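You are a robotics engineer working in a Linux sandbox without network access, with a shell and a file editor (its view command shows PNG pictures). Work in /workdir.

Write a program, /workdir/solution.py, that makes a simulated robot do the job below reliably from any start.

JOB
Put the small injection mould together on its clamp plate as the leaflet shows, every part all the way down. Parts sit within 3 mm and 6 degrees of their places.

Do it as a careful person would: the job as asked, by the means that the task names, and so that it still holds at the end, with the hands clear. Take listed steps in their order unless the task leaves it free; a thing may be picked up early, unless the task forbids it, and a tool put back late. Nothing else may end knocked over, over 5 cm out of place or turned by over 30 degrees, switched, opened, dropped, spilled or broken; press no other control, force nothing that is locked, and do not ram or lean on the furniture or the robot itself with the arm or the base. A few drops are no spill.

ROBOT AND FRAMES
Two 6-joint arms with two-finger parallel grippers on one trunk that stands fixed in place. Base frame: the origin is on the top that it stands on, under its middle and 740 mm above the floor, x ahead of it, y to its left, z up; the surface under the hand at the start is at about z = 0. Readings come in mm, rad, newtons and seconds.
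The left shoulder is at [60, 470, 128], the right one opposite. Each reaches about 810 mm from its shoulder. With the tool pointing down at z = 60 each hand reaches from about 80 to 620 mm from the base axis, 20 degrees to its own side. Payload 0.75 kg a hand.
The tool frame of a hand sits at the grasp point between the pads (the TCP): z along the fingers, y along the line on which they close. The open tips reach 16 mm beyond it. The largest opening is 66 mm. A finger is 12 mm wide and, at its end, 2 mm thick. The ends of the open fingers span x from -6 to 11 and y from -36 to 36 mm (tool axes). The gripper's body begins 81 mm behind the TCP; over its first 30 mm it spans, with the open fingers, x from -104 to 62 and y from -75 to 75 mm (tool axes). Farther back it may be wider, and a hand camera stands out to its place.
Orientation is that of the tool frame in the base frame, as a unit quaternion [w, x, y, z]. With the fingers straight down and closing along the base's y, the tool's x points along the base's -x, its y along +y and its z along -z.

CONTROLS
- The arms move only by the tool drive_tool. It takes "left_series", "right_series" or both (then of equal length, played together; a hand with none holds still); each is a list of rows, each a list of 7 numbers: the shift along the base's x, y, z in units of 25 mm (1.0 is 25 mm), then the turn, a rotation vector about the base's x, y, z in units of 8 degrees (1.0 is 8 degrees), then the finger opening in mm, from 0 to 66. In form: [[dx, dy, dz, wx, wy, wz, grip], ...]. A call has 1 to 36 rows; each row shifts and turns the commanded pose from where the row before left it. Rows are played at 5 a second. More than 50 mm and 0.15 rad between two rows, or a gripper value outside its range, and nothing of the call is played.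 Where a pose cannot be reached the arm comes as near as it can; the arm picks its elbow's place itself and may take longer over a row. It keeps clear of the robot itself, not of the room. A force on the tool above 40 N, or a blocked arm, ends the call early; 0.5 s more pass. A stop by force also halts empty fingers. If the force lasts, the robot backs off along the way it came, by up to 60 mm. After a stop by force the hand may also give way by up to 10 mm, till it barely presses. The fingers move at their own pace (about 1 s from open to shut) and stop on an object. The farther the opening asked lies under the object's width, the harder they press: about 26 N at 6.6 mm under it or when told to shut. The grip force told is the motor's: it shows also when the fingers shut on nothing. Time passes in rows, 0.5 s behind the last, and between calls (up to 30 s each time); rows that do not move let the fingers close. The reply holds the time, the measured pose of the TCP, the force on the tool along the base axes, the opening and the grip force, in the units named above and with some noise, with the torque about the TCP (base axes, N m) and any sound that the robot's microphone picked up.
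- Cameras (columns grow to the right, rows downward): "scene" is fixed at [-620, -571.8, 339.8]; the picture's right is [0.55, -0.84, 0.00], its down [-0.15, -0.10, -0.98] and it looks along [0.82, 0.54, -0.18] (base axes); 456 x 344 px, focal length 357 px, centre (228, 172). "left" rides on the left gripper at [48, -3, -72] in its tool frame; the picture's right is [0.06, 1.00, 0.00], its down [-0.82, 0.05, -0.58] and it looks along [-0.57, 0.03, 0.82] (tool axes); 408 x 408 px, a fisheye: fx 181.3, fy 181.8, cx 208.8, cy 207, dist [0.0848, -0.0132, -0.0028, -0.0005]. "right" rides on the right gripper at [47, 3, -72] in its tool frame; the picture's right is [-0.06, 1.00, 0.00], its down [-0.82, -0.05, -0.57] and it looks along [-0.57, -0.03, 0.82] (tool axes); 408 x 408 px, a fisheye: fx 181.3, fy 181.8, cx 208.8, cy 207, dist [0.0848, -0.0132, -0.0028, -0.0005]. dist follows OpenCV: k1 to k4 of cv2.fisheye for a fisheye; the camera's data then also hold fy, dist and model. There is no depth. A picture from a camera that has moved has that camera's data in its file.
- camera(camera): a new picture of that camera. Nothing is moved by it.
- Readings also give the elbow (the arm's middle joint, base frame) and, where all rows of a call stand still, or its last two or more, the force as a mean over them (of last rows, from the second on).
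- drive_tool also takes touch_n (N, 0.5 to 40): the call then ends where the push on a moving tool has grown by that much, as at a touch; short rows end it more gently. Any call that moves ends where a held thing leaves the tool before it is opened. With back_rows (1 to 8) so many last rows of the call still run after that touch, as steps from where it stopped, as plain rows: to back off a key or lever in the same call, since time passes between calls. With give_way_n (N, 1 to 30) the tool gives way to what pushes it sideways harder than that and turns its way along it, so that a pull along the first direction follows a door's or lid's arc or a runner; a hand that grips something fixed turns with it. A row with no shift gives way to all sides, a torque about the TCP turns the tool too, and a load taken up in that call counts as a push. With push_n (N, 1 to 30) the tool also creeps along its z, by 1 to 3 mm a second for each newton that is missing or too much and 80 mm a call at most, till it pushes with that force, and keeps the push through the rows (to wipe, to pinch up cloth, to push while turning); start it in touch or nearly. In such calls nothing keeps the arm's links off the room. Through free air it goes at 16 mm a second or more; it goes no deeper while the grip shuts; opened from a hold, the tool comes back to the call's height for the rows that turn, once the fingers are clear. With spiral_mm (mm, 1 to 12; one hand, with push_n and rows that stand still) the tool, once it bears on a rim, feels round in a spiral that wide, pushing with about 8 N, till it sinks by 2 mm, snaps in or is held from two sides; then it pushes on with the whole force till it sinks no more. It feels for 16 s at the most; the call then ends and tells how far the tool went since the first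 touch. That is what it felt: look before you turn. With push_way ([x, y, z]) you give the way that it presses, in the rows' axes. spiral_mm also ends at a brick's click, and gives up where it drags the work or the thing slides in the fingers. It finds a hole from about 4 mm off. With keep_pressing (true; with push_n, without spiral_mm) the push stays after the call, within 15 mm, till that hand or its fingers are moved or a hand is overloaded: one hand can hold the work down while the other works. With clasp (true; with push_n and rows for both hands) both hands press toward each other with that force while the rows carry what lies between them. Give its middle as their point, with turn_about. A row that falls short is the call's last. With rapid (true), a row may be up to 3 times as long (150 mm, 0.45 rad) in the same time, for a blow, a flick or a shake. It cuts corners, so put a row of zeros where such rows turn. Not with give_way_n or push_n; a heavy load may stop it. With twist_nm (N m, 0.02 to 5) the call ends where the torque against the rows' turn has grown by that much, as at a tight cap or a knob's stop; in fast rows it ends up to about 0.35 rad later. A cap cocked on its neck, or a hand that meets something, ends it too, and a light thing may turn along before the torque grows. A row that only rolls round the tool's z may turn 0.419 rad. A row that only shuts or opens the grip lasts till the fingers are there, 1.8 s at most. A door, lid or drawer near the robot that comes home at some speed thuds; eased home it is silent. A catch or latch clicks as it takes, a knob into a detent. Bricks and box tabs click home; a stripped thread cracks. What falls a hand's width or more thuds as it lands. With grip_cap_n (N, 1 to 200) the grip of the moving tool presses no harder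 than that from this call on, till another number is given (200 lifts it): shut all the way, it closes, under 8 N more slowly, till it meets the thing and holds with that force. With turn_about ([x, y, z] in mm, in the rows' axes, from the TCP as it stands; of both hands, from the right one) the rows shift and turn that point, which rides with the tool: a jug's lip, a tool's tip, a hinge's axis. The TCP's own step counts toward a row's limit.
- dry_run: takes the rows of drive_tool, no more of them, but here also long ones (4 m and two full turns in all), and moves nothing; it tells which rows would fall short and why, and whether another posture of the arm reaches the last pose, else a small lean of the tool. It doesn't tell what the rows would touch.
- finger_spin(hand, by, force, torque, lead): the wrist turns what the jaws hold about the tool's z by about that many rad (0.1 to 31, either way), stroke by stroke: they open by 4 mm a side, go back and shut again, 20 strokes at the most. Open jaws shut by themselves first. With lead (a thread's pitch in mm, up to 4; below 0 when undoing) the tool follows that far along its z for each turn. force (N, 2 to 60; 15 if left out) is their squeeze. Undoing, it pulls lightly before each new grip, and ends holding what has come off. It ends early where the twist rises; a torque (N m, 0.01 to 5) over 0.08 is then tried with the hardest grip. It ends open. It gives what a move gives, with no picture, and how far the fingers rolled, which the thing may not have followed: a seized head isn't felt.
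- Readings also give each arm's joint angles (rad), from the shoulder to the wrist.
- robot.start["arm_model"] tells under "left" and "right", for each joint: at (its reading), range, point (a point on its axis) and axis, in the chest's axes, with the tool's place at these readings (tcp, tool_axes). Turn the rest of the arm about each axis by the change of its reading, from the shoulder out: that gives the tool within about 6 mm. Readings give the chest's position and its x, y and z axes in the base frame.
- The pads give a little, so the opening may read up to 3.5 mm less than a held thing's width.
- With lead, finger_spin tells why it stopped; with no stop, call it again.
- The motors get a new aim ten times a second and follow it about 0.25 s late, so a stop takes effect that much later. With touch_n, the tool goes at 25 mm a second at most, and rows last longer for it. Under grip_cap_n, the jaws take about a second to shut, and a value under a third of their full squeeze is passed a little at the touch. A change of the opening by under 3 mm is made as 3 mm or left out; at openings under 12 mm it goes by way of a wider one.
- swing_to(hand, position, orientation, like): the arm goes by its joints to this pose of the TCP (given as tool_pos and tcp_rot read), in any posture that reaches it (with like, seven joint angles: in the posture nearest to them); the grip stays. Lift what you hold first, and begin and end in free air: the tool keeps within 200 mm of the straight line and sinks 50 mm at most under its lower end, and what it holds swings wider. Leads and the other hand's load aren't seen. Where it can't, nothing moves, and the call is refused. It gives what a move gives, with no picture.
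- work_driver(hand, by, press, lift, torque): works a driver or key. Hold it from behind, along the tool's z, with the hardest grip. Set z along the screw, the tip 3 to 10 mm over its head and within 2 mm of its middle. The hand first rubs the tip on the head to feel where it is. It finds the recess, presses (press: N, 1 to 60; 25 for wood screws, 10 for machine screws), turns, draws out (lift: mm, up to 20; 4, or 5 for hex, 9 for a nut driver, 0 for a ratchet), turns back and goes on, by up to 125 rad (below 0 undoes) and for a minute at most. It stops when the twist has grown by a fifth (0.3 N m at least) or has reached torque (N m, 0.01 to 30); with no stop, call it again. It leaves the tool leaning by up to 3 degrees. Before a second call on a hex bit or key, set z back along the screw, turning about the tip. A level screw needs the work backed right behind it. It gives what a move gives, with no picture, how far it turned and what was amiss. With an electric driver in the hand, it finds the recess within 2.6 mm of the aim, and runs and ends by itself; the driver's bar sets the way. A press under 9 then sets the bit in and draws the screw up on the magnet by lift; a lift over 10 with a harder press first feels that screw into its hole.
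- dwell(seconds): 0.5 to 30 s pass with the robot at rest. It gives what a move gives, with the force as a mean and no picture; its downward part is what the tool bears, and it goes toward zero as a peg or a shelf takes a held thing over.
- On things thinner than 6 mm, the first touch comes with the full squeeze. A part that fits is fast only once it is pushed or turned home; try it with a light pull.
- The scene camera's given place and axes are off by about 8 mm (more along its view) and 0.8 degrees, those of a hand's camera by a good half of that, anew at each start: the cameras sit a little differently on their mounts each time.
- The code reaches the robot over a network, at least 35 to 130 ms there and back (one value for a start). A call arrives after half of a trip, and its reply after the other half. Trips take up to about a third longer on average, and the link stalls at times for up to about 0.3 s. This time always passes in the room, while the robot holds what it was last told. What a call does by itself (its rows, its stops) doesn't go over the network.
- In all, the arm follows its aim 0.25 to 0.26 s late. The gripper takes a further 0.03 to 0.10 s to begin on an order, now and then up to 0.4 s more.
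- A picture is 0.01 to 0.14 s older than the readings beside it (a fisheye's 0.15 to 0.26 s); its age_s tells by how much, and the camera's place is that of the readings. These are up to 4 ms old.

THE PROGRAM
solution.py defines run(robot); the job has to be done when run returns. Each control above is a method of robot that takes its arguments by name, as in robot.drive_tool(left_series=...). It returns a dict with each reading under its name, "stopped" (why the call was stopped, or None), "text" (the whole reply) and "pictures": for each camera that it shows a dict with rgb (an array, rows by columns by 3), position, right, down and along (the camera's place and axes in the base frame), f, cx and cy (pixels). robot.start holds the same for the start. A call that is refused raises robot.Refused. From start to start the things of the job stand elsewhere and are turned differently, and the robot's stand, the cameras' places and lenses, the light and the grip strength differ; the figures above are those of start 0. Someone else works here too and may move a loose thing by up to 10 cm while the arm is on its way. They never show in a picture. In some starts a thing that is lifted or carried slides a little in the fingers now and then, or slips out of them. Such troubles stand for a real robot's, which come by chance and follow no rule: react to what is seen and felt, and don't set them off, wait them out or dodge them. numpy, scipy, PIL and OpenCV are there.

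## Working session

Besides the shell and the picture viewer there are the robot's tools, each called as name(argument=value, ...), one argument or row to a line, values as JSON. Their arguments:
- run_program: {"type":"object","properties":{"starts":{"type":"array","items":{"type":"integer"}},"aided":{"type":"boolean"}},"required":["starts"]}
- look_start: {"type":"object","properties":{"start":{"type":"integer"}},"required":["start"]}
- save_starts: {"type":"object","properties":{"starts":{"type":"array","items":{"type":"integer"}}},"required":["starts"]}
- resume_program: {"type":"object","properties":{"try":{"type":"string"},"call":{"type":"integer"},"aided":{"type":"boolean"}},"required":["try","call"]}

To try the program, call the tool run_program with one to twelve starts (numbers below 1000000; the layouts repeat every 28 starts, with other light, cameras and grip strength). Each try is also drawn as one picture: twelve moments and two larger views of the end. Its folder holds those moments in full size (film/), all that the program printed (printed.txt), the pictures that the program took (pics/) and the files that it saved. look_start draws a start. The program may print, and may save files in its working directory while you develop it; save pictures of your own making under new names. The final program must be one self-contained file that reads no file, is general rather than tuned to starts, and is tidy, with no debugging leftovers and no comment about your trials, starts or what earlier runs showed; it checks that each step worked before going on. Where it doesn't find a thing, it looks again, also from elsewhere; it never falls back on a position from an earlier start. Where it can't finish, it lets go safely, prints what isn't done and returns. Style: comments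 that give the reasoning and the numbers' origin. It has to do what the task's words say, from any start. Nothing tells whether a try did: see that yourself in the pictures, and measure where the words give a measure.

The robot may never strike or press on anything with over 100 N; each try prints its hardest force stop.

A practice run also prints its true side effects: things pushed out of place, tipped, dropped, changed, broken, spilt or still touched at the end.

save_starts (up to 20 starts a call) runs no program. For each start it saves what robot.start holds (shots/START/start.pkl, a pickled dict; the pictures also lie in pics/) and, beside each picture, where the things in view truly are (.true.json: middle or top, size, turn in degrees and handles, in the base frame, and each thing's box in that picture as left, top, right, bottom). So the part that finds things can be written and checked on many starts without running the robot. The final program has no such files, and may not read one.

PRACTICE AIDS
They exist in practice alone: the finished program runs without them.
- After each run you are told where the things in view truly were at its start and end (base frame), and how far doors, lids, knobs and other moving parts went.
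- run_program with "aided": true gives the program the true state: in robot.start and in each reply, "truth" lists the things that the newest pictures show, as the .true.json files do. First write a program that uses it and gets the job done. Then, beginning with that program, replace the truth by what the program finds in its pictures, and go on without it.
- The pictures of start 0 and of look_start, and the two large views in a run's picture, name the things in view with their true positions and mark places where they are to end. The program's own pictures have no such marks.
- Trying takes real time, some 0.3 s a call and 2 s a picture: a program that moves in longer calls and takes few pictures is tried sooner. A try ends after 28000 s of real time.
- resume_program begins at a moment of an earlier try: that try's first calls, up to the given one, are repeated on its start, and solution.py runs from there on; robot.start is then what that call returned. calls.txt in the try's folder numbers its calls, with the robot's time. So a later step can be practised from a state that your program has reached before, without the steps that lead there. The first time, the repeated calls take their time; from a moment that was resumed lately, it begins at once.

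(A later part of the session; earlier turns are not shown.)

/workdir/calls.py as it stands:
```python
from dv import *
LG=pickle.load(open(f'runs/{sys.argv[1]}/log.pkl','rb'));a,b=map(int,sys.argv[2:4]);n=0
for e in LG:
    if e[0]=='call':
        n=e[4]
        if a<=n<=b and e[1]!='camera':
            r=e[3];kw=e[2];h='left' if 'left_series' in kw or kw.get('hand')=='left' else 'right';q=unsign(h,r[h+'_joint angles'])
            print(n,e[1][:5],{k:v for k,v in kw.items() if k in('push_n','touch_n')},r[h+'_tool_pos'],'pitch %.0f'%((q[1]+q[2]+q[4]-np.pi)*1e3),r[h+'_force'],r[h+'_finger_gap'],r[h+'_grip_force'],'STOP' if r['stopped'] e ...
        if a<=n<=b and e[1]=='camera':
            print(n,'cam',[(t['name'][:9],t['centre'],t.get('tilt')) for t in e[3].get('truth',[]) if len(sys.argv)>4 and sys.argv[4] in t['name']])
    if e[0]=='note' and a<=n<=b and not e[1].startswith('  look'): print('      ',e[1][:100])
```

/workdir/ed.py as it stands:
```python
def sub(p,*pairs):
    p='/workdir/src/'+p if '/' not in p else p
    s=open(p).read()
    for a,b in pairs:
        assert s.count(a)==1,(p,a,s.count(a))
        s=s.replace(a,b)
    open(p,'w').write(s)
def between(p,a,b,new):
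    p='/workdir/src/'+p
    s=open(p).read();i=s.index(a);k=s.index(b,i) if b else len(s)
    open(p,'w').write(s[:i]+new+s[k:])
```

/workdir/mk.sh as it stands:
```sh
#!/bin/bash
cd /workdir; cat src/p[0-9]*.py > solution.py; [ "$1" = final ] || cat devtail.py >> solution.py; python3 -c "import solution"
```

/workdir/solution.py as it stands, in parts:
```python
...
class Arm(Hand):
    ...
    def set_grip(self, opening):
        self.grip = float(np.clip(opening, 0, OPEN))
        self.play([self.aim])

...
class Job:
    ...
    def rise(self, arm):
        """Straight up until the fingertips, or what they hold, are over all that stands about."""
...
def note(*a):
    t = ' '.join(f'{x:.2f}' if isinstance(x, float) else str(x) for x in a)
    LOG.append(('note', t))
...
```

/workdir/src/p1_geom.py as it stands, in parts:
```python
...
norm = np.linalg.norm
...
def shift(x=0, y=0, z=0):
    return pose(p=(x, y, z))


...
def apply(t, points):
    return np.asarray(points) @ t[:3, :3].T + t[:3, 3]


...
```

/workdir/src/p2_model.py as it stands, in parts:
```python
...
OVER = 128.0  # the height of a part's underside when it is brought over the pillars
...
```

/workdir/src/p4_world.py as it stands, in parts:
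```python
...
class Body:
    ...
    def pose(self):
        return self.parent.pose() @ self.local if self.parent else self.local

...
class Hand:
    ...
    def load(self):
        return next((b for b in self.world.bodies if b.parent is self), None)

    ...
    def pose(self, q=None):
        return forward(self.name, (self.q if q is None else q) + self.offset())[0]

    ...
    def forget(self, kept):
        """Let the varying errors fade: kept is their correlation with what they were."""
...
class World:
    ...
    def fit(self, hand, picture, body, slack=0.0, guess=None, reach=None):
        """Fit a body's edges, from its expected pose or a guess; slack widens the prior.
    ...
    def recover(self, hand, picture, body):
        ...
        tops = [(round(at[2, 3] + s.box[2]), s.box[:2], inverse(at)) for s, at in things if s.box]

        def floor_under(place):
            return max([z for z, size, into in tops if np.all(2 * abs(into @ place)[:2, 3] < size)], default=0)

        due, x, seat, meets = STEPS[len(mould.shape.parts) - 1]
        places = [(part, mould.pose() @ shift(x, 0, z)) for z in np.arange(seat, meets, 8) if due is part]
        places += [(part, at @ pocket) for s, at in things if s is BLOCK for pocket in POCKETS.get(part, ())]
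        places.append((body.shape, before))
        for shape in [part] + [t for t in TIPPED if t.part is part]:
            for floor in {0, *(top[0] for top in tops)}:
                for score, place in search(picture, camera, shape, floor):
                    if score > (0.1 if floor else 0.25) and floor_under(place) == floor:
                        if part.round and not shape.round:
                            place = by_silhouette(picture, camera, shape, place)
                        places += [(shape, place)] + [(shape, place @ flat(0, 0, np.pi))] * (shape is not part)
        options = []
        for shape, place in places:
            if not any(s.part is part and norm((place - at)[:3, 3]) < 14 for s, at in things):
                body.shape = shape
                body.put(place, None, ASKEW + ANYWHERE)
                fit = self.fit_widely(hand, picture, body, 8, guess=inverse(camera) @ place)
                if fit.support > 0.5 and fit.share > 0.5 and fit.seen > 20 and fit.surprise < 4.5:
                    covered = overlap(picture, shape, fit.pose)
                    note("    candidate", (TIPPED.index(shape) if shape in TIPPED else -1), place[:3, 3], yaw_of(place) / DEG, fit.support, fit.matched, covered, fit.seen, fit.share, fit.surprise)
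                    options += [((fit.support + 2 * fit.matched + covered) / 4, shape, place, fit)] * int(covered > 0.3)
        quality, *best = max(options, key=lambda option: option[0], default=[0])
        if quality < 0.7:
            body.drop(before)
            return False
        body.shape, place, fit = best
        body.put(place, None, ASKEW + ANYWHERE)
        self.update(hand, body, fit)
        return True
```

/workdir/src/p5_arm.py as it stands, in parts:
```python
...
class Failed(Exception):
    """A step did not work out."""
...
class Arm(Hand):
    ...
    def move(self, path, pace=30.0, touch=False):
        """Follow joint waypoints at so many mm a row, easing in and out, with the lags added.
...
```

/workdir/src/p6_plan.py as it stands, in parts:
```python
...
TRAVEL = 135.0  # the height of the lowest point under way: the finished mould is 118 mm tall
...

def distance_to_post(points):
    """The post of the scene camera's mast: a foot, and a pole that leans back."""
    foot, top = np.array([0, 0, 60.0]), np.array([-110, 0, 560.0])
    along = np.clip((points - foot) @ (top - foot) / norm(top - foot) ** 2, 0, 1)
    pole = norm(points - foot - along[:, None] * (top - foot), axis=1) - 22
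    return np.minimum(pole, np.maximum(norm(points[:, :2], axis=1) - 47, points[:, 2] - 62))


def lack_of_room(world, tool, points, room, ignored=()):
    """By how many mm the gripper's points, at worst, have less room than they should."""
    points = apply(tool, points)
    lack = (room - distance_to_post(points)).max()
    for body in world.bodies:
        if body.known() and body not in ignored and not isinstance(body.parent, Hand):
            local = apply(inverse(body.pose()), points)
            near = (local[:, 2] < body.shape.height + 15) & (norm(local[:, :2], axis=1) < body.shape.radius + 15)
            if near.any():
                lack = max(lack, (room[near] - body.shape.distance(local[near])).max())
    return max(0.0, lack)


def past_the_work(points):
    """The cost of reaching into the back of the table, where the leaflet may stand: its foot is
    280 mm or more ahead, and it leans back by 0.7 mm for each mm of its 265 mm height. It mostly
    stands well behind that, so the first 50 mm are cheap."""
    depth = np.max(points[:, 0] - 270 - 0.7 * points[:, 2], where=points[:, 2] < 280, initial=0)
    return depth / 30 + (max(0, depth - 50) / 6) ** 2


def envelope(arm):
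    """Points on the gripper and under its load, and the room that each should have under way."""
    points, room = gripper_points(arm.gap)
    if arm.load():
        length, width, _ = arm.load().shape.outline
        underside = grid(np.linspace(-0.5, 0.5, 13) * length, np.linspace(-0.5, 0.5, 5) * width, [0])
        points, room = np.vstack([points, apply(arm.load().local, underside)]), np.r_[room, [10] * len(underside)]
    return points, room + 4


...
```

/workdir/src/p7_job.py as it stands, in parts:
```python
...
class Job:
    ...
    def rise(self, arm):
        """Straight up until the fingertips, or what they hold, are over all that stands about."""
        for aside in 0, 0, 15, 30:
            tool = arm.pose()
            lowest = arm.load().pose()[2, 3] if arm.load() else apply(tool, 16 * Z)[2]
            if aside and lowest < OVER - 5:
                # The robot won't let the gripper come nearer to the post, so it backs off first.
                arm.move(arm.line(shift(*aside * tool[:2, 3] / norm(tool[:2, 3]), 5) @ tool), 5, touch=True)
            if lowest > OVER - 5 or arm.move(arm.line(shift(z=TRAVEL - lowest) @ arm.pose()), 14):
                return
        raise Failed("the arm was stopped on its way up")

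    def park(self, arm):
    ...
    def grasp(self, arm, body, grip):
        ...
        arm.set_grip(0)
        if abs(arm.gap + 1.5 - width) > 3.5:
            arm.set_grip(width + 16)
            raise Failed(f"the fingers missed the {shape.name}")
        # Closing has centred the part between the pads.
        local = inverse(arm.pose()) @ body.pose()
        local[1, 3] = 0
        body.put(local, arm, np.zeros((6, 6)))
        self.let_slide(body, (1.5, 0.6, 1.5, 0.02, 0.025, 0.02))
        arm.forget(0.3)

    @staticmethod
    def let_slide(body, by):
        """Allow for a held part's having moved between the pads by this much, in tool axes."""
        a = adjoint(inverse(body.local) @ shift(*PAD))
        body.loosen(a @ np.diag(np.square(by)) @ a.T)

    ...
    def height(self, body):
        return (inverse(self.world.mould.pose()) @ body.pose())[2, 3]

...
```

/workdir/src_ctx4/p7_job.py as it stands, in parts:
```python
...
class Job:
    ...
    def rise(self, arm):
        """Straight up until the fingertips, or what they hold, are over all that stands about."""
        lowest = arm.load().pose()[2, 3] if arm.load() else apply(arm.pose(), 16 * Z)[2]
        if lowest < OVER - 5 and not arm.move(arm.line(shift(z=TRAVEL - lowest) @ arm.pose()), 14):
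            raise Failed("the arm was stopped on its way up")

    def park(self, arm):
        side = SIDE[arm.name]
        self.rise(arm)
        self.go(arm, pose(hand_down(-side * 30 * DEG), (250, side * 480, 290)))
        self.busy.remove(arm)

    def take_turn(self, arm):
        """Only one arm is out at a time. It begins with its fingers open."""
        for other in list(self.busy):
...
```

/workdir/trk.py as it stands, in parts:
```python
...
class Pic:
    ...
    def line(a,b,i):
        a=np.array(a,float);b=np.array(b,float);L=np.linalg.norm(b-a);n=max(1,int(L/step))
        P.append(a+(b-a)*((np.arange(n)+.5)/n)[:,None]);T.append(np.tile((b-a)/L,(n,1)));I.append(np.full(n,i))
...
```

```bash
cd /workdir && sed -i 's/distance_to_post/distance_to_robot/g' src/*.py && python3 - <<'E'
from ed import *
between('p6_plan.py','def distance_to_robot','def lack_of_room','''def distance_to_robot(points):
    """The fixed parts of the robot: a post with a pole that leans back, and the arms' feet."""
    foot, top = np.array([0, 0, 60.0]), np.array([-110, 0, 560.0])
    along = np.clip((points - foot) @ (top - foot) / norm(top - foot) ** 2, 0, 1)
    pole = norm(points - foot - along[:, None] * (top - foot), axis=1) - 22
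    feet = np.hypot(points[:, 0] - 60, np.abs(points[:, 1]) - 470) - 106
    return np.minimum(pole, np.maximum(np.minimum(norm(points[:, :2], axis=1) - 47, feet), points[:, 2] - 62))


''')
between('p6_plan.py','def past_the_work','def envelope','''def past_the_work(points):
    """The cost of reaching out to where the leaflet may stand. Its foot is 140 mm or more to
    either side of the table's middle at x = 130, and it leans back by 0.7 mm for each mm of its
    265 mm height. It mostly stands well beyond that, so the first 50 mm are cheap."""
    depth = np.max(np.abs(points[:, 0] - 130) - 140 - 0.7 * points[:, 2], where=points[:, 2] < 280, initial=0)
    return depth / 40 + max(0, depth - 50) / 2


''')
sub('src/p7_job.py',
('''            tool = arm.pose()
            lowest = arm.load().pose()[2, 3] if arm.load() else apply(tool, 16 * Z)[2]
            if aside and lowest < OVER - 5:
                # The robot won't let the gripper come nearer to the post, so it backs off first.
                arm.move(arm.line(shift(*aside * tool[:2, 3] / norm(tool[:2, 3]), 5) @ tool), 5, touch=True)
            if lowest > OVER - 5 or arm.move(arm.line(shift(z=TRAVEL - lowest) @ arm.pose()), 14):
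                return
        raise Failed("the arm was stopped on its way up")
''','''            lowest = arm.load().pose()[2, 3] if arm.load() else apply(arm.pose(), 16 * Z)[2]
            if lowest > OVER - 5 or arm.move(arm.line(shift(z=TRAVEL - lowest) @ arm.pose()), 14):
                return
            self.back_off(arm, aside)  # the robot may be keeping the gripper off its post
        raise Failed("the arm was stopped on its way up")

    @staticmethod
    def back_off(arm, by):
        """A short way toward the open middle of the table, away from the post and the feet."""
        way = (250, 0) - arm.pose()[:2, 3]
        arm.move(arm.line(shift(*by * way / norm(way), 4) @ arm.pose()), 5, touch=True)
'''),
('for aside in 0, 0, 15, 30:','for aside in 0, 15, 30, 0:'),
('''        self.let_slide(body, (1.5, 0.6, 1.5, 0.02, 0.025, 0.02))
        arm.forget(0.3)
''','''        self.let_slide(body, (1.5, 0.6, 1.5, 0.02, 0.025, 0.02))
        arm.forget(0.3)
        if shape.radius > 50 and distance_to_robot(apply(arm.pose(), envelope(arm)[0])).min() < 8:
            self.back_off(arm, 10)  # a plate that scrapes on an arm's foot tilts in the fingers
'''))
E
./mk.sh; python3 calls.py 027_start207 44 62 spring | cut -c1-170;  python3 dr.py 027 | cut -c1-200
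```

```text
44 drive {} [175.3, 73.4, 68.8] pitch -47 [0.0, -2.0, 2.5] 31.0 0.0 
45 drive {} [175.1, 73.9, 55.3] pitch -44 [0.0, -0.9, 2.6] 31.0 0.1 
46 drive {'touch_n': 20} [175.0, 74.1, 48.4] pitch -34 [-0.1, 2.0, 1.7] 31.0 0.0 
       pick off [-1.47 -0.14  0.09  0.04  0.19 -0.1 ]
47 drive {} [174.7, 75.1, 47.7] pitch -29 [-1.0, 2.1, 1.3] 13.9 33.1 
48 drive {} [175.5, 75.5, 119.3] pitch -28 [-0.4, 1.3, -1.9] 0.0 25.4 STOP
       ODD 48 stopped in row 7 (left hand): the held thing left the tool; the commanded pose is now the mea
49 swing {} [174.1, 74.8, 117.5] pitch -32 [1.8, -6.1, 0.9] 0.0 26.7 
       FAILED the return spring has slipped from the fingers
50 drive {} [172.0, 75.1, 150.8] pitch -39 [0.1, 0.0, -4.3] 0.0 25.9 
51 drive {} [171.6, 74.9, 152.1] pitch -43 [1.4, -2.7, -2.4] 65.3 0.0 
52 drive {} [171.8, 30.2, 168.9] pitch -31 [-2.0, 7.5, -2.5] 65.3 0.1 
53 cam [('return sp', [179.0, 83.0, 31.0], 0), ('return sp', [183.0, 121.0, 31.0], 0)]
           candidate -1 [121.   -17.72  53.98] 101.41 0.55 0.72 0.0 43 0.80 1.23
           candidate -1 [120.99 -17.73  69.98] 101.41 0.52 0.63 0.0 54 0.93 0.66
           candidate -1 [120.99 -17.73  77.98] 101.41 0.53 0.55 0.0 60 1.00 1.79
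           candidate -1 [179.04  85.78  15.93] 84.70 0.99 1.00 0.6668917 25 1.00 0.65
           candidate -1 [178.2   84.95   0.  ] 0.00 0.99 1.00 0.7155973 25 1.00 2.16
           candidate -1 [178.43  84.85  26.  ] 0.00 0.99 1.00 0.6123861 25 0.89 0.63
54 drive {} [171.2, 104.3, 148.2] pitch -30 [1.5, -6.7, 1.4] 65.3 0.1 
55 drive {} [173.4, 104.6, 70.1] pitch -34 [-0.4, -0.5, 2.2] 65.3 0.0 
56 cam [('return sp', [179.0, 83.0, 31.0], 0), ('return sp', [183.0, 121.0, 31.0], 0)]
           candidate -1 [121.1  -17.73  29.98] 101.39 0.67 0.76 0.0 45 0.80 2.02
           candidate -1 [121.1  -17.73  37.98] 101.39 0.54 0.78 0.0 32 0.55 0.88
           candidate -1 [121.1  -17.74  45.98] 101.39 0.63 0.74 0.0 46 0.81 2.15
           candidate -1 [121.09 -17.74  53.98] 101.39 0.67 0.76 0.0 45 0.79 2.86
           candidate -1 [121.09 -17.75  61.98] 101.39 0.70 0.83 0.0 46 0.77 2.76
           candidate -1 [121.09 -17.75  69.98] 101.39 0.74 0.83 0.0 46 0.77 0.43
           candidate -1 [121.08 -17.75  77.98] 101.39 0.51 0.39 0.0 66 0.87 2.38
           candidate -1 [179.14  85.71  15.93] 84.69 0.72 0.86 0.76853335 50 0.65 1.40
           candidate -1 [178.94  85.31   2.06] 0.01 0.57 0.64 0.3454966 47 0.60 1.43
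           candidate -1 [178.21  94.06  26.  ] 0.00 0.70 0.78 0.71419644 54 0.70 3.88
       cost 0.01 [np.float64(0.0), np.float64(1.4)]
       PLAN return spring 38.00 left  pitch 0.00 at [178.92  84.19  13.51] posture -1 to None clamp [128.63
57 drive {} [172.5, 105.3, 150.3] pitch -35 [0.5, -0.9, -3.8] 65.3 0.0 
58 drive {} [172.8, 73.8, 168.3] pitch -49 [-1.3, 5.4, -1.8] 65.3 0.1 
59 cam [('return sp', [179.0, 83.0, 31.0], 0), ('return sp', [183.0, 121.0, 31.0], 0)]
60 drive {} [175.4, 76.5, 93.1] pitch -45 [0.0, -0.9, 2.4] 31.4 0.1 
61 cam [('return sp', [179.0, 83.0, 31.0], 0), ('return sp', [183.0, 121.0, 31.0], 0)]
62 drive {} [176.7, 74.0, 67.4] pitch -46 [0.4, -1.0, 2.3] 31.4 0.0 
== runs/027_start200
13 [4 looks] ejector pin plate 0 right pitch 0 at [ 166 -245 -0] posture -1  c1
75    FAILED the return spring is not where it was
182    FAILED the core insert is not where it was
186    FAILED the core insert is not where it was
271    FAILED the cavity plate doesn't show in the hand
== runs/027_start207
13 [4 looks] ejector pin plate 0 right pitch 0 at [ 117 -246 -0. ] posture -1  c2
48    ODD 48 stopped in row 7 (left hand): the held thing left the tool; the commanded pose is now the measured one ['stopped in row 7 (left hand): the held
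56 [2 looks] return spring 38 left pitch 0 at [178 84 13] posture -1  c0
273    FAILED the cavity plate is not where it was
351    ODD 351 stopped in row 7 (left hand): the held thing left the tool; the commanded pose is now the measured one ['stopped in row 7 (left hand): the hel
359 [2 looks] locating ring 0 left pitch 0 at [159 321 -0] posture -1  c0
369    ODD 369 stopped in row 8 (left hand): the held thing left the tool; the commanded pose is now the measured one ['stopped in row 8 (left hand): the hel
377 [2 looks] locating ring 0 left pitch 0 at [163 323 -0] posture -1  c0
```

```bash
cd /workdir && python3 - <<'E'
from ed import *
sub('src/p4_world.py',
('''        places.append((body.shape, before))
''','''        places += [(body.shape, before)] * int(abs(floor_under(before) - before[2, 3]) < 8)
'''),
('''                    options += [((fit.support + 2 * fit.matched + covered) / 4, shape, place, fit)] * int(covered > 0.3)
''','''                    quality = (fit.support + 2 * fit.matched + 2 * covered) / 5 - fit.surprise / 70
                    options += [(quality, shape, place, fit)] * int(covered > 0.3)
'''),
('if quality < 0.7:','if quality < 0.66:'))
E
cat > dropy.py <<'E'

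# forced drops during the lift
_grasp = Job.grasp; DONE = {}
def grasp(self, arm, body, grip):
    _grasp(self, arm, body, grip)
    k = len(self.world.mould.shape.parts) - 1
    if DONE.get(k, 0) < WHICH.get(k, 0) and body.shape is body.shape.part:
        DONE[k] = DONE.get(k, 0) + 1; rng = np.random.default_rng(k + 20 * DONE[k] + int(arm.robot.start['left_tool_pos'][0] * 10))
        old = arm.robot; row = int(rng.integers(4, 11))
        class R:
            Refused = old.Refused
            def __getattr__(s, k): return getattr(old, k)
            def drive_tool(s, **kw):
                for r in kw[arm.name + '_series'][row:]: r[6] = min(66, arm.gap + 12)
                return old.drive_tool(**kw)
        arm.robot = R()
        try: self.rise(arm)
        finally: arm.robot = old
        note('DROP', body.shape.name, row, body.pose()[:3, 3])
        arm.set_grip(0)
Job.grasp = grasp
E
./mk.sh; cat dropy.py >> solution.py; echo "WHICH = {0:1, 3:1, 5:1, 6:1, 8:1, 9:2, 10:1}" >> solution.py
```

```text
(no output)
```

run_program(
  starts=[200,208,209,210,211,212],
  aided=true,
)

```text
start 200: the program ran to its end; ended at 1358 s after 514 calls; force stops 2, the hardest at 48 N; side effects: md sprue on the floor; picture: runs/028_start200/film.png
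truly, at the start (base frame, mm): mould clamp plate middle [170.0, 7.0, 54.0], turned 52.0 degrees; spacer block middle [312.0, -38.0, 22.0], turned 89.0 degrees; spacer block middle [254.0, -190.0, 22.0], turned 104.0 degrees; ejector pin plate middle [165.0, -246.0, 39.0], turned 72.0 degrees; return spring middle [287.0, 159.0, 31.0], turned 81.0 degrees; return spring middle [293.0, 197.0, 31.0], turned 81.0 degrees; core plate middle [31.0, -223.0, 10.0], turned 82.0 degrees; core insert middle [142.0, 139.0, 12.0], turned 83.0 degrees; core insert middle [211.0, 140.0, 12.0], turned 95.0 degrees; cavity plate middle [45.0, 286.0, 11.0], turned 115.0 degrees; sprue bush middle [299.0, 238.0, 30.0], turned 81.0 degrees; locating ring middle [213.0, 376.0, 6.0], turned 100.0 degrees; parts block middle [294.0, 201.0, 13.0], turned 81.0 degrees
truly, at the end (base frame, mm): mould clamp plate middle [169.0, 11.0, 54.0], turned 53.0 degrees; spacer block middle [131.0, -39.0, 38.0], turned 52.0 degrees; spacer block middle [206.0, 60.0, 38.0], turned 53.0 degrees; ejector pin plate middle [169.0, 11.0, 55.0], turned 53.0 degrees; return spring middle [191.0, 40.0, 45.0], turned 46.0 degrees; return spring middle [146.0, -20.0, 45.0], turned 45.0 degrees; core plate middle [168.0, 11.0, 70.0], turned 53.0 degrees; cavity plate middle [169.0, 10.0, 91.0], turned 53.0 degrees; locating ring middle [213.0, 376.0, 6.0], turned 100.0 degrees; parts block middle [293.0, 201.0, 13.0], turned 81.0 degrees
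Not done: sprue bush, locating ring (no sprue bush is to be seen).

start 208: the program ran to its end; ended at 1245 s after 484 calls; force stops 0; side effects: md sprue on the floor; picture: runs/028_start208/film.png
truly, at the start (base frame, mm): mould clamp plate middle [155.0, -26.0, 54.0], turned 104.0 degrees; spacer block middle [262.0, -169.0, 22.0], turned 74.0 degrees; spacer block middle [212.0, -223.0, 22.0], turned 98.0 degrees; ejector pin plate middle [101.0, -265.0, 39.0], turned 97.0 degrees; return spring middle [245.0, 210.0, 31.0], turned 81.0 degrees; return spring middle [251.0, 248.0, 31.0], turned 81.0 degrees; core plate middle [21.0, -172.0, 10.0], turned 94.0 degrees; core insert middle [174.0, 179.0, 12.0], turned 127.0 degrees; core insert middle [167.0, 133.0, 12.0], turned 99.0 degrees; cavity plate middle [29.0, 159.0, 11.0], turned 92.0 degrees; sprue bush middle [258.0, 289.0, 30.0], turned 81.0 degrees; locating ring middle [174.0, 289.0, 6.0], turned 88.0 degrees; parts block middle [252.0, 252.0, 13.0], turned 81.0 degrees
truly, at the end (base frame, mm): mould clamp plate middle [154.0, -23.0, 54.0], turned 104.0 degrees; spacer block middle [138.0, 37.0, 38.0], turned 104.0 degrees; spacer block middle [169.0, -83.0, 38.0], turned -76.0 degrees; ejector pin plate middle [153.0, -23.0, 55.0], turned 104.0 degrees; core plate middle [153.0, -23.0, 70.0], turned 104.0 degrees; cavity plate middle [153.0, -23.0, 91.0], turned 104.0 degrees; locating ring middle [174.0, 289.0, 6.0], turned 88.0 degrees; parts block middle [252.0, 251.0, 13.0], turned 81.0 degrees
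Not done: sprue bush, locating ring (no sprue bush is to be seen).

start 209: the program ran to its end; ended at 2579 s after 1063 calls; force stops 0; side effects: none; picture: runs/028_start209/film.png
truly, at the start (base frame, mm): mould clamp plate middle [151.0, -39.0, 54.0], turned 97.0 degrees; spacer block middle [261.0, -136.0, 22.0], turned 72.0 degrees; spacer block middle [219.0, -279.0, 22.0], turned 108.0 degrees; ejector pin plate middle [120.0, -222.0, 39.0], turned 88.0 degrees; return spring middle [260.0, 217.0, 31.0], turned 88.0 degrees; return spring middle [262.0, 255.0, 31.0], turned 88.0 degrees; core plate middle [6.0, -265.0, 10.0], turned 56.0 degrees; core insert middle [29.0, 91.0, 12.0], turned 92.0 degrees; core insert middle [239.0, 116.0, 12.0], turned 97.0 degrees; cavity plate middle [25.0, 233.0, 11.0], turned 108.0 degrees; sprue bush middle [263.0, 297.0, 30.0], turned 88.0 degrees; locating ring middle [175.0, 320.0, 6.0], turned 110.0 degrees; parts block middle [262.0, 259.0, 13.0], turned 88.0 degrees
truly, at the end (base frame, mm): 
Not done: cavity plate, sprue bush, locating ring (the clamp plate is not where it was).

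start 210: the program ran to its end; ended at 1800 s after 603 calls; force stops 0; side effects: md sprue on the floor; picture: runs/028_start210/film.png
truly, at the start (base frame, mm): mould clamp plate middle [146.0, -55.0, 54.0], turned 69.0 degrees; spacer block middle [251.0, -202.0, 22.0], turned 101.0 degrees; spacer block middle [262.0, -259.0, 22.0], turned 108.0 degrees; ejector pin plate middle [109.0, -237.0, 39.0], turned 111.0 degrees; return spring middle [216.0, 131.0, 31.0], turned 66.0 degrees; return spring middle [231.0, 165.0, 31.0], turned 66.0 degrees; core plate middle [5.0, -171.0, 10.0], turned 83.0 degrees; core insert middle [24.0, 126.0, 12.0], turned 86.0 degrees; core insert middle [155.0, 145.0, 12.0], turned 68.0 degrees; cavity plate middle [30.0, 286.0, 11.0], turned 79.0 degrees; sprue bush middle [248.0, 204.0, 30.0], turned 66.0 degrees; locating ring middle [140.0, 298.0, 6.0], turned 116.0 degrees; parts block middle [233.0, 169.0, 13.0], turned 66.0 degrees
truly, at the end (base frame, mm): mould clamp plate middle [145.0, -51.0, 54.0], turned 69.0 degrees; spacer block middle [167.0, 7.0, 38.0], turned 69.0 degrees; spacer block middle [123.0, -109.0, 38.0], turned 69.0 degrees; ejector pin plate middle [145.0, -51.0, 55.0], turned -111.0 degrees; core plate middle [145.0, -51.0, 70.0], turned 69.0 degrees; cavity plate middle [145.0, -51.0, 91.0], turned 69.0 degrees; locating ring middle [140.0, 298.0, 6.0], turned 116.0 degrees; parts block middle [231.0, 170.0, 13.0], turned 67.0 degrees
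Not done: sprue bush, locating ring (no sprue bush is to be seen).

start 211: the program ran to its end; ended at 2423 s after 999 calls; force stops 0; side effects: none; picture: runs/028_start211/film.png
truly, at the start (base frame, mm): mould clamp plate middle [117.0, 41.0, 54.0], turned -100.0 degrees; spacer block middle [-19.0, 146.0, 22.0], turned -120.0 degrees; spacer block middle [-36.0, 302.0, 22.0], turned -69.0 degrees; ejector pin plate middle [91.0, 264.0, 39.0], turned -81.0 degrees; return spring middle [-37.0, -140.0, 31.0], turned -108.0 degrees; return spring middle [-49.0, -176.0, 31.0], turned -108.0 degrees; core plate middle [199.0, 248.0, 10.0], turned -97.0 degrees; core insert middle [49.0, -112.0, 12.0], turned -108.0 degrees; core insert middle [120.0, -112.0, 12.0], turned -67.0 degrees; cavity plate middle [188.0, -247.0, 11.0], turned -78.0 degrees; sprue bush middle [-62.0, -216.0, 30.0], turned -108.0 degrees; locating ring middle [-6.0, -302.0, 6.0], turned -118.0 degrees; sensor cover middle [509.0, 511.0, 25.0], turned -89.0 degrees; sensor cover middle [507.0, 571.0, 25.0], turned -89.0 degrees; sensor cover middle [580.0, 511.0, 25.0], turned -93.0 degrees; parts bin middle [580.0, 540.0, 60.0], turned -89.0 degrees
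truly, at the end (base frame, mm): mould clamp plate middle [112.0, 8.0, 54.0], turned -100.0 degrees; spacer block middle [123.0, 69.0, 38.0], turned 80.0 degrees; spacer block middle [101.0, -53.0, 38.0], turned -100.0 degrees; ejector pin plate middle [113.0, 8.0, 55.0], turned -100.0 degrees; core plate middle [113.0, 8.0, 70.0], turned -100.0 degrees; core insert middle [109.0, -12.0, 82.0], turned -108.0 degrees; core insert middle [116.0, 28.0, 82.0], turned -75.0 degrees; cavity plate middle [203.0, -256.0, 11.0], turned -100.0 degrees; sprue bush middle [-61.0, -216.0, 30.0], turned -109.0 degrees; locating ring middle [-6.0, -302.0, 6.0], turned -118.0 degrees; brass bush middle [504.0, -461.0, 15.0], turned 0.0 degrees; brass bush middle [504.0, -498.0, 15.0], turned 0.0 degrees; brass bush middle [556.0, -462.0, 15.0], turned 0.0 degrees; parts bin middle [580.0, -500.0, 60.0], turned -89.0 degrees; parts bin middle [580.0, 540.0, 60.0], turned -89.0 degrees
Not done: cavity plate, sprue bush, locating ring (there is no room to put the cavity plate down).

start 212: the program ran to its end; ended at 1799 s after 641 calls; force stops 0; side effects: none; picture: runs/028_start212/film.png
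truly, at the start (base frame, mm): mould clamp plate middle [128.0, 112.0, 54.0], turned -87.0 degrees; spacer block middle [3.0, 174.0, 22.0], turned -79.0 degrees; spacer block middle [42.0, 309.0, 22.0], turned -78.0 degrees; ejector pin plate middle [119.0, 291.0, 39.0], turned -95.0 degrees; return spring middle [57.0, -128.0, 31.0], turned -95.0 degrees; return spring middle [53.0, -166.0, 31.0], turned -95.0 degrees; core plate middle [204.0, 326.0, 10.0], turned -90.0 degrees; core insert middle [118.0, -32.0, 12.0], turned -96.0 degrees; core insert middle [0.0, -97.0, 12.0], turned -93.0 degrees; cavity plate middle [217.0, -91.0, 11.0], turned -129.0 degrees; sprue bush middle [50.0, -208.0, 30.0], turned -95.0 degrees; locating ring middle [127.0, -248.0, 6.0], turned -71.0 degrees; mould leaflet middle [460.0, 155.0, 133.0], turned -95.0 degrees; brass bush middle [554.0, -448.0, 15.0], turned 0.0 degrees; brass bush middle [554.0, -491.0, 15.0], turned 0.0 degrees; brass bush middle [554.0, -411.0, 15.0], turned 0.0 degrees
truly, at the end (base frame, mm): mould clamp plate middle [126.0, 116.0, 54.0], turned -87.0 degrees; spacer block middle [129.0, 54.0, 38.0], turned -87.0 degrees; ejector pin plate middle [126.0, 116.0, 55.0], turned 93.0 degrees; core plate middle [126.0, 117.0, 70.0], turned -87.0 degrees; cavity plate middle [127.0, 116.0, 91.0], turned -87.0 degrees; sprue bush middle [136.0, -59.0, 13.0], turned 89.0 degrees; locating ring middle [127.0, -248.0, 6.0], turned -71.0 degrees; mould leaflet middle [460.0, 155.0, 133.0], turned -95.0 degrees
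Not done: sprue bush, locating ring (the sprue bush is not where it was).
```

```bash
cd /workdir; python3 dr.py 028_start209 | grep -v "thud\|left the tool" | cut -c1-150 | uniq -f1 | head -60; python3 sm.py 028_start209 | grep ^cavi | cut -c1-120
```

```text
== runs/028_start209
13 [4 looks] ejector pin plate 0 right pitch 0 at [ 120 -219 -0] posture -1  c15
23 DROP ejector pin plate 4 [ 119 -220  132]
      truth ([125, -223, 39], 0)
30 [2 looks] ejector pin plate 0 right pitch 0 at [ 124 -222 -0. ] posture -1  c4
127 [2 looks] spacer block 62 right pitch 0 at [ 221 -278 -0] posture -1  c0
183 [2 looks] spacer block -62 right pitch 32 at [261 -97 -0] posture 1 to (([ 148, -223 , 22. ]), 90)  c26
206 [2 looks] spacer block -62 right pitch 0 at [ 160 -218 -0] posture -1  c2
243 DROP core plate 9 [   7 -265  133]
      truth ([-6, -257, 10], 0)
250 [2 looks] core plate 0 right pitch 0 at [ -3 -258 1] posture -1  c2
285 DROP core insert 4 [242 117 130]
      truth ([29, 91, 12], 0) ([251, 121, 12], 0)
292 [2 looks] core insert 20 left pitch 0 at [251 122 -1] posture -1  c0
375 DROP cavity plate 10 [ 27 235 132]
      truth ([164, 259, 18], 175)
382 [2 looks] cavity plate 0 left pitch 0 at [165 260 5] posture -1  c0
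440    FAILED the cavity plate doesn't go on
809    FAILED the cavity plate is not where it was
881    FAILED the cavity plate doesn't go on
1056    FAILED the clamp plate is not where it was
cavipl l0 pk(-1,-2,-0) | DROP cavity plate 10 [ 27.72 235.07 132.08] !376None ['heard: thud'] | FAILED the cavity plate 
cavipl l0 pk(-0,0,-1) V60[15,-0] m0.2/5 e-10 l14.3 V62[15,0] m0.3/4 e-10 l15.9 V61[15,0] m0.2/4 e-4 eT-13 l14.3 | FAILED
cavipl l0 pk(-1,0,1) V61[15,0] m0.4/4 e-10 l14.6 V59[15,-0] m0.4/6 e1 eT-10 l14.6 V62[15,-0] m0.3/4 e1 eT-5 l15.4 | FAIL
cavipl l0 pk(-1,-0,1) V62[15,0] m0.5/5 e0 eT-10 l14.6 V63[15,0] m0.3/3 e-3 eT-12 l14.2 V62[15,-0] m1.6/8 e-8 l14.2 | FAI
cavipl l0 pk(-1,1,0) V62[15,0] m0.9/3 e0 eT-8 l16.3 V65[16,0] m0.2/8 e1 eT-7 l15.4 V61[15,-0] m0.1/5 e1 eT-8 l14.6 | FAI
cavipl l0 pk(1,1,-1) V61[16,1] m0.5/4 e0 eT-8 l14.3 V62[16,0] m0.4/8 e-3 eT-11 l14.3 V61[15,0] m2.3/4 e0 eT-10 l14.3 | F
cavipl l0 pk(-0,1,-0) V59[15,-0] m0.4/3 e-2 eT-12 l14.4 V66[15,0] m0.2/6 e1 eT-8 l15.1 V65[16,0] m0.4/6 e1 eT-12 l14.8 |
cavipl l0 | FAILED the cavity plate is not where it was | cost 0.02 [np.float64(0.0), inf]
cavipl l0 pk(-3,-0,0) V63[16,0] m0.4/1 e1 eT-7 l15.1 V63[16,0] m0.3/11 e0 eT-9 l14.1 V61[15,-0] m0.2/5 e0 eT-12 l14.0 | 
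cavipl l0 pk(-2,-0,1) V62[15,0] m0.1/2 e0 eT-8 l14.3 V62[16,0] m0.3/7 e0 eT-8 l14.4 V60[15,-0] m0.3/7 e0 eT-6 l15.0 | FA
cavipl l0 pk(-0,-0,-1) V61[16,0] m0.3/2 e1 eT-9 l15.0 V61[16,0] m0.4/7 e-0 eT-12 l13.6 V57[15,-0] m0.4/7 e0 eT-14 l10.4 
cavipl l0 pk(-1,-1,0) V62[16,0] | FAILED the clamp plate is not where it was
```

```bash
cd /workdir && python3 dr.py 028_start211 | grep -v "thud\|left the tool" | cut -c1-150 | uniq -f1 | head -60; python3 sm.py 028_start211 | grep ^cavi | cut -c1-160
```

```text
== runs/028_start211
13 [4 looks] ejector pin plate 0 left pitch 0 at [ 91 272 0] posture -1  c1
23 DROP ejector pin plate 5 [ 92 270 132]
      truth ([103, 267, 39], 0)
30 [2 looks] ejector pin plate 0 left pitch 0 at [104 270 -1] posture -1  c0
90    FAILED the return spring is not where it was
125 DROP spacer block 7 [-15 145 135]
128    ODD 128 None ["left hand out of reach, approached as far as the arm can: row 15 (row 15: the arm would meet the robot's body; short by 8.0 mm a
      truth ([-5, 189, 12], 90) ([-36, 302, 22], 0)
134 [2 looks] spacer block 62 left pitch 8 at [ -1 189. -0] posture 1 to (([ 0., 180., 0.]), 0)  c30
156 [2 looks] spacer block 62 left pitch 32 at [ -2 179 0] posture 1 to (([ 10, 152, 22. ]), 90)  c12
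180 [2 looks] spacer block 62 left pitch 0 at [ 20 158 -0 ] posture -1  c2
240 DROP core plate 10 [203 246 135]
      truth ([209, 249, 10], 0)
247 [2 looks] core plate 0 left pitch 0 at [211 248 1 ] posture -1  c0
287 DROP core insert 8 [ 123 -113  132]
      truth ([49, -112, 12], 0) ([82, -84, 12], 0)
294 [2 looks] core insert 20 right pitch 8 at [ 85 -84 -0] posture -1  c0
372 DROP cavity plate 8 [ 191 -248  134]
379 [2 looks] cavity plate 0 right pitch 0 at [ 286 -240 1] posture -1  c2
      truth ([286, -242, 142], 179)
434    FAILED the cavity plate doesn't go on
444 [2 looks] cavity plate 0 right pitch 0 at [ 102 -220 0] posture -1  c0
504    FAILED the cavity plate doesn't go on
515 [2 looks] cavity plate 0 right pitch 0 at [ 99 -248 0] posture -1  c0
580    FAILED the cavity plate doesn't go on
604    FAILED the clamp plate is not where it was
618 [2 looks] cavity plate 0 right pitch 0 at [ 201 -179 1] posture -1  c0
672    FAILED the cavity plate doesn't go on
896    FAILED the clamp plate is not where it was
909 [2 looks] cavity plate 0 right pitch 0 at [ 180 -199 -0] posture -1  c0
975    FAILED the cavity plate doesn't go on
cavipl r0 pk(1,-0,0) | DROP cavity plate 8 [ 191.96 -248.37  134.09] | FAILED the cavity plate has slipped from the fingers | cost 2.17 [inf, np.float64(2.2)]
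cavipl r0 pk(-0,-1,0) V64[-13,0] m0.3/4 e-10 l15.5 V68[-13,0] m0.4/6 e-3 eT-11 l15.1 V69[-13,0] m0.5/9 e-7 l15.3 | FAILED the cavity plate doesn't go on !437SLI
cavipl r0 pk(1,1,0) V66[-13,0] m0.3/3 e-10 l15.2 V68[-13,-0] m0.3/4 e-10 l15.2 V67[-13,-0] m0.4/6 e5 eT-5 l19.2 | FAILED the cavity plate doesn't go on !507SLIP
cavipl r0 pk(2,-1,1) V66[-13,-0] m0.2/3 e0 eT-10 l14.9 V67[-14,0] m0.4/8 e0 eT-10 l14.0 V68[-14,0] m0.8/6 e0 eT-10 l13.8 | FAILED the cavity plate doesn't go on
cavipl r0 pk(-0,1,0) V66[-13,0] | FAILED the clamp plate is not where it was | cost 0.36 [np.float64(11.5), np.float64(0.4)]
cavipl r0 pk(0,-1,1) V67[-14,-1] m0.4/2 e-9 l14.8 V66[-14,0] m0.4/5 e-6 l14.7 V68[-14,-0] m0.2/5 e-3 eT-11 l14.3 | FAILED the cavity plate doesn't go on | cost 
cavipl r0 pk(1,1,1) V66[-14,0] m0.5/4 e-9 l14.7 V67[-14,-0] m0.3/5 e-9 l14.9 V67[-14,0] m0.5/5 e-3 eT-11 l14.7 | FAILED the cavity plate doesn't go on | cost 0.
cavipl r0 pk(1,1,0) V64[-14,0] m0.4/4 e-10 l14.6 V66[-14,-0] m0.4/5 e-3 eT-12 l13.9 V66[-14,-0] m0.3/9 e0 eT-7 l14.2 | FAILED the cavity plate doesn't go on | c
cavipl r0 pk(2,-0,-0) V67[-14,-0] m0.5/2 e1 eT-12 l15.6 V68[-14,0] m0.5/9 e0 eT-8 l14.2 V68[-14,0] m0.5/7 e0 eT-10 l14.3 | FAILED the cavity plate doesn't go on
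cavipl r0 pk(1,-0,1) V67[-14,-0] | FAILED the clamp plate is not where it was | cost 0.37 [inf, np.float64(0.4)]
cavipl r0 pk(0,0,0) V66[-14,-0] m0.3/5 e-7 l15.5 V67[-14,-0] m0.8/6 e-10 l15.3 V66[-14,-0] m1.5/6 e-8 l15.0 | FAILED the cavity plate doesn't go on
```

```bash
cd /workdir && for s in 200 208 210 212; do python3 dr.py 028_start$s | grep -v "thud\|left the tool" | awk '/^==/{print} /sprue/{f=1} f' | cut -c1-130 | uniq -f1 | head -24; done; python3 dr.py 028 | grep -A2 "DROP" | grep -v "^--\|thud\|looks\|ODD" | sed -E 's/^[0-9]+ DROP (\w+) (\w+).* ([0-9]+) \[.*/\1\2 r\3/; s/\(\[[^]]*\], ([0-9]+)\)/\1/g; s/ *truth//' | tr '\n' ' '
```

```text
== runs/028_start200
431 DROP sprue bush 6 [291 244 136]
      truth ([299, 238, 30], 0)
438 [2 looks] sprue bush 0 left pitch 0 at [290 243 10] posture -1  c1
448 DROP sprue bush 7 [290  245 134]
      truth ([298, 109, -722], 180)
== runs/028_start208
413 DROP sprue bush 7 [258  292 134]
      truth ([258, 289, 30], 0)
420 [2 looks] sprue bush 0 left pitch 0 at [258 292 11] posture -1  c0
430 DROP sprue bush 10 [259.   293 135 ]
      truth ([1561, 1560, -727], 90)
== runs/028_start210
419 DROP sprue bush 5 [250 204 138]
      truth ([246, 205, 30], 0)
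426 [2 looks] sprue bush 0 left pitch 8 at [247 204 10] posture -1  c0
437 DROP sprue bush 10 [245 207 135]
      truth ([510, 452, -722], 180)
503 [25 looks] sprue bush 0 right pitch 16 at [ 75 -119 15] posture 4 to (([ 40., -180., 0.]), 0)  c32
507    FAILED the sprue bush is not where it was
516 [4 looks] sprue bush 0 right pitch 32 at [ 83 -120 12] posture 5 to (([ 80., -180., 13.]), 90)  c9
519    FAILED the sprue bush is not where it was
== runs/028_start212
490 DROP sprue bush 10 [  54 -209  133]
      truth ([-35, -155, 18], 180)
497 [2 looks] sprue bush 0 right pitch 32 at [ -31 -155 -1] posture 5 to (([120., -60., 13.]), 90)  c8
521 [3 looks] sprue bush 0 right pitch 16 at [126 -56 -1] posture 4 to (([160., -20., 0.]), 0)  c27
524    FAILED the sprue bush is not where it was
527 [1 looks] sprue bush 0 right pitch 8 at [128 -49 -9] posture 4 to (([120., -60., 0.]), 0)  c25
532    FAILED the sprue bush is not where it was
541 [3 looks] sprue bush 0 right pitch 16 at [127 -58 -2] posture 4 to (([160., -20., 0.]), 0)  c27
544    FAILED the sprue bush is not where it was
553 [4 looks] sprue bush 0 right pitch 16 at [127 -56 -2] posture 4 to (([160., -20., 0.]), 0)  c27
558    FAILED the sprue bush is not where it was
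567 [3 looks] sprue bush 0 right pitch 16 at [126 -58 -2] posture 4 to (([160., -20., 0.]), 0)  c27
570    FAILED the sprue bush is not where it was
577 [3 looks] sprue bush 0 right pitch 16 at [126 -57 -2 ] posture 4 to (([160., -20., 0.]), 0)  c27
580    FAILED the sprue bush is not where it was
587 [3 looks] sprue bush 0 right pitch 16 at [128 -55 -3] posture 4 to (([160., -20., 0.]), 0)  c27
592    FAILED the sprue bush is not where it was
603 [4 looks] sprue bush 0 right pitch 16 at [127 -57 -0] posture 4 to (([160., -20., 0.]), 0)  c27
608    FAILED the sprue bush is not where it was
619 [4 looks] sprue bush 0 right pitch 16 at [128 -53 -5 ] posture 4 to (([160., -20., 0.]), 0)  c27
622    FAILED the sprue bush is not where it was
637 [6 looks] sprue bush 0 right pitch 16 at [127 -56 -1] posture 4 to (([160., -20., 0.]), 0)  c27
640    FAILED the sprue bush is not where it was
ejectorpin r4  0 spacerblock r6  0 0 coreplate r6  0 coreinsert r7  90 0 cavityplate r8  0 spruebush r6  0 spruebush r7  180 == runs/028_start208 ejectorpin r4  0 spacerblock r7  0 90 coreplate r6  0 coreinsert r9  0 0 cavityplate r6  0 spruebush r7  0 spruebush r10  90 ejectorpin r4  0 coreplate r9  0 coreinsert r4  0 0 cavityplate r10  175 ejectorpin r10  0 spacerblock r10  0 0 coreplate r4  0 coreinsert r10  0 90 cavityplate r6  0 spruebush r5  0 spruebush r10  180 ejectorpin r5  0 spacerblock r7  90 0 coreplate r10  0 coreinsert r8  0 0 cavityplate r8  179 ejectorpin r9  0 spacerblock r8  0 0 coreplate r4  0 coreinsert r5  106 0 cavityplate r6  0 spruebush r10  180 
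```

```bash
cd /workdir && cat runs/01[89]*/notes.txt runs/02[1267]*/notes.txt | grep "^FAILED" | sort | uniq -c | sort -rn; grep -l "clamp plate is not where" runs/*/notes.txt; python3 sm.py 022 026 027 | grep ^sprubu | sed 's/ | cost.*//' | cut -c1-140
```

```text
     12 FAILED the cavity plate is not where it was
      8 FAILED the core insert is not where it was
      7 FAILED no cavity plate is to be seen
      5 FAILED the core insert is not all the way down
      3 FAILED the sprue bush is not where it was
      3 FAILED the spacer block is not where it was
      2 FAILED the locating ring has slipped from the fingers
      2 FAILED the ejector pin plate is not where it was
      2 FAILED the core plate is not where it was
      2 FAILED the cavity plate doesn't show in the hand
      1 FAILED the return spring is not where it was
      1 FAILED the return spring has slipped from the fingers
      1 FAILED the ejector pin plate has slipped from the fingers
      1 FAILED the core insert has slipped from the fingers
      1 FAILED the cavity plate is not all the way down
      1 FAILED the cavity plate has slipped from the fingers
      1 FAILED the arm was stopped on its way up
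      1 FAILED the arm was stopped on its way
runs/015_start12/notes.txt
runs/015_start18/notes.txt
runs/015_start29/notes.txt
runs/028_start209/notes.txt
runs/028_start211/notes.txt
sprubu r16 pk(-1,1,1) V76 m0.2/9 e-4 e-5 l11.1 p16.1 p96.1 !318F p82.7 v(-0.1,0.1,-2.0;2.1;86)
sprubu r0 pk(-1,-0,0) V76 m0.1/8 e-5 l4.9 p9.9 p89.3 !316F p80.4 v(-0.0,-0.1,-2.1;1.6;78)
sprubu r0 pk(0,1,1) V79 m0.1/9 e-4 e-5 l10.8 p15.8 p95.2 p80.6 v(-0.1,0.1,-1.9;1.7;89)
sprubu r8 pk(-1,-0,1) V79 m0.3/9 e-3 e-4 V79 m0.5/9 e-4 e-4 V80 m0.2/12 e-4 e-6 l13.0 p18.0 p95.4 !357F p93.1 p93.2 !368F !370F !373F p92.1 
sprubu r8 | FAILED the sprue bush is not where it was
sprubu r8 | FAILED the sprue bush is not where it was
sprubu r8 pk(-0,0,1) V80 m0.2/8 e-4 e-6 l9.5 p14.5 p92.7 !317F p81.4 v(-0.1,-0.1,-1.5;1.2;70)
sprubu r8 pk(-1,-1,0) V81 m0.5/10 e-5 l10.3 p15.3 p93.8 !314F p81.3 v(0.1,0.1,0.4;1.1;69)
sprubu l0 pk(-1,1,1) V80 m0.5/7 e-5 l3.5 p8.5 p87.1 p80.9 v(0.1,-0.1,0.9;1.4;75)
sprubu l0 pk(0,1,0) V87 m0.3/6 e-3 e-4 V87 m0.2/7 e-3 e-3 V86 m0.4/6 e-5 l0.5 p5.5 p84.4 !321F p81.8 v(-0.0,0.1,-2.1;2.0;78)
sprubu l16 pk(-1,2,2) V92 m0.5/8 e-3 e-5 l12.2 p17.2 p97.6 !327F p82.4 v(-0.2,0.1,-2.8;2.5;82)
sprubu l0 pk(1,-1,0) V78 m0.3/5 e-5 l7.8 p12.8 p94.0 !305F p80.5 v(-0.0,0.1,-1.9;1.5;86)
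sprubu l0 pk(2,-1,1) V77 m0.2/7 e-3 e-5 l8.6 p13.6 p94.0 p80.9 v(0.2,-0.1,1.1;2.1;69)
sprubu r0 pk(1,-0,1) V83 m0.5/6 e-3 e-3 V85 m0.3/8 e-5 l10.8 p15.8 p95.5 !317F p81.1 v(-0.1,-0.1,-2.3;1.8;85)
sprubu r0 pk(0,-1,0) V77 m0.5/7 e-5 l4.8 p5.0 p82.5 !309F p80.5 v(0.0,0.3,-2.2;2.0;94)
sprubu l0 pk(-1,-0,0) V77 m0.3/8 e-4 eT-7 l13.5 p5.0 p86.2 !328F p81.4 v(0.2,-0.1,1.3;2.1;74)
sprubu l0 pk(-1,1,0) V81 m0.5/7 e-4 eT-8 l4.2 p5.0 p81.3 p80.9 v(0.0,0.2,-1.9;2.0;94)
sprubu r0 pk(-2,0,1) V79 m1.1/7 e-5 l7.3 p5.0 p85.6 !318F p81.8 v(-0.1,-0.1,-1.5;1.6;81)
sprubu l0 pk(0,1,-0) V89 m0.4/8 e-6 l4.6 p5.0 p81.9 p80.6 v(0.0,0.2,1.0;2.4;74)
sprubu r8 pk(-1,0,1) V74 m0.5/9 e-4 eT-9 l11.6 p5.0 p82.7 p81.3 v(0.1,-0.0,0.5;0.9;77)
sprubu r0 pk(-0,-1,1) V76 m0.3/8 e-4 eT-8 l6.6 p5.0 p81.4 p80.8 v(0.1,0.2,-2.1;1.9;98)
sprubu r0 pk(-1,1,1) V81 m0.5/7 e-6 l12.5 p5.0 p81.7 p80.5 v(0.1,-0.2,-1.1;1.2;90)
sprubu r8 pk(1,1,-0) V82 m0.3/8 e-2 eT-8 l13.1 p5.0 p86.7 !309F p81.9 v(-0.1,0.1,-1.8;1.7;97)
sprubu r0 pk(-0,1,0) V88 m0.2/9 e-6 l1.9 p6.9 p84.6 !301F p81.7 v(-0.1,-0.1,-2.5;1.5;76)
sprubu r0 pk(-0,-2,1) V77 m1.4/7 e-4 eT-7 l1.6 p6.6 p87.3 !326F p80.8 v(-0.1,0.1,-2.4;2.1;88)
sprubu l0 pk(-0,-2,1) V89 m0.4/8 e-5 l4.1 p5.0 p82.5 p80.4 v(0.0,0.2,1.1;2.5;68)
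sprubu l8 pk(-0,0,1) V78 m0.4/11 e-3 eT-7 l12.3 p5.0 p84.6 p81.5 v(-0.1,0.0,-1.4;1.4;90)
```

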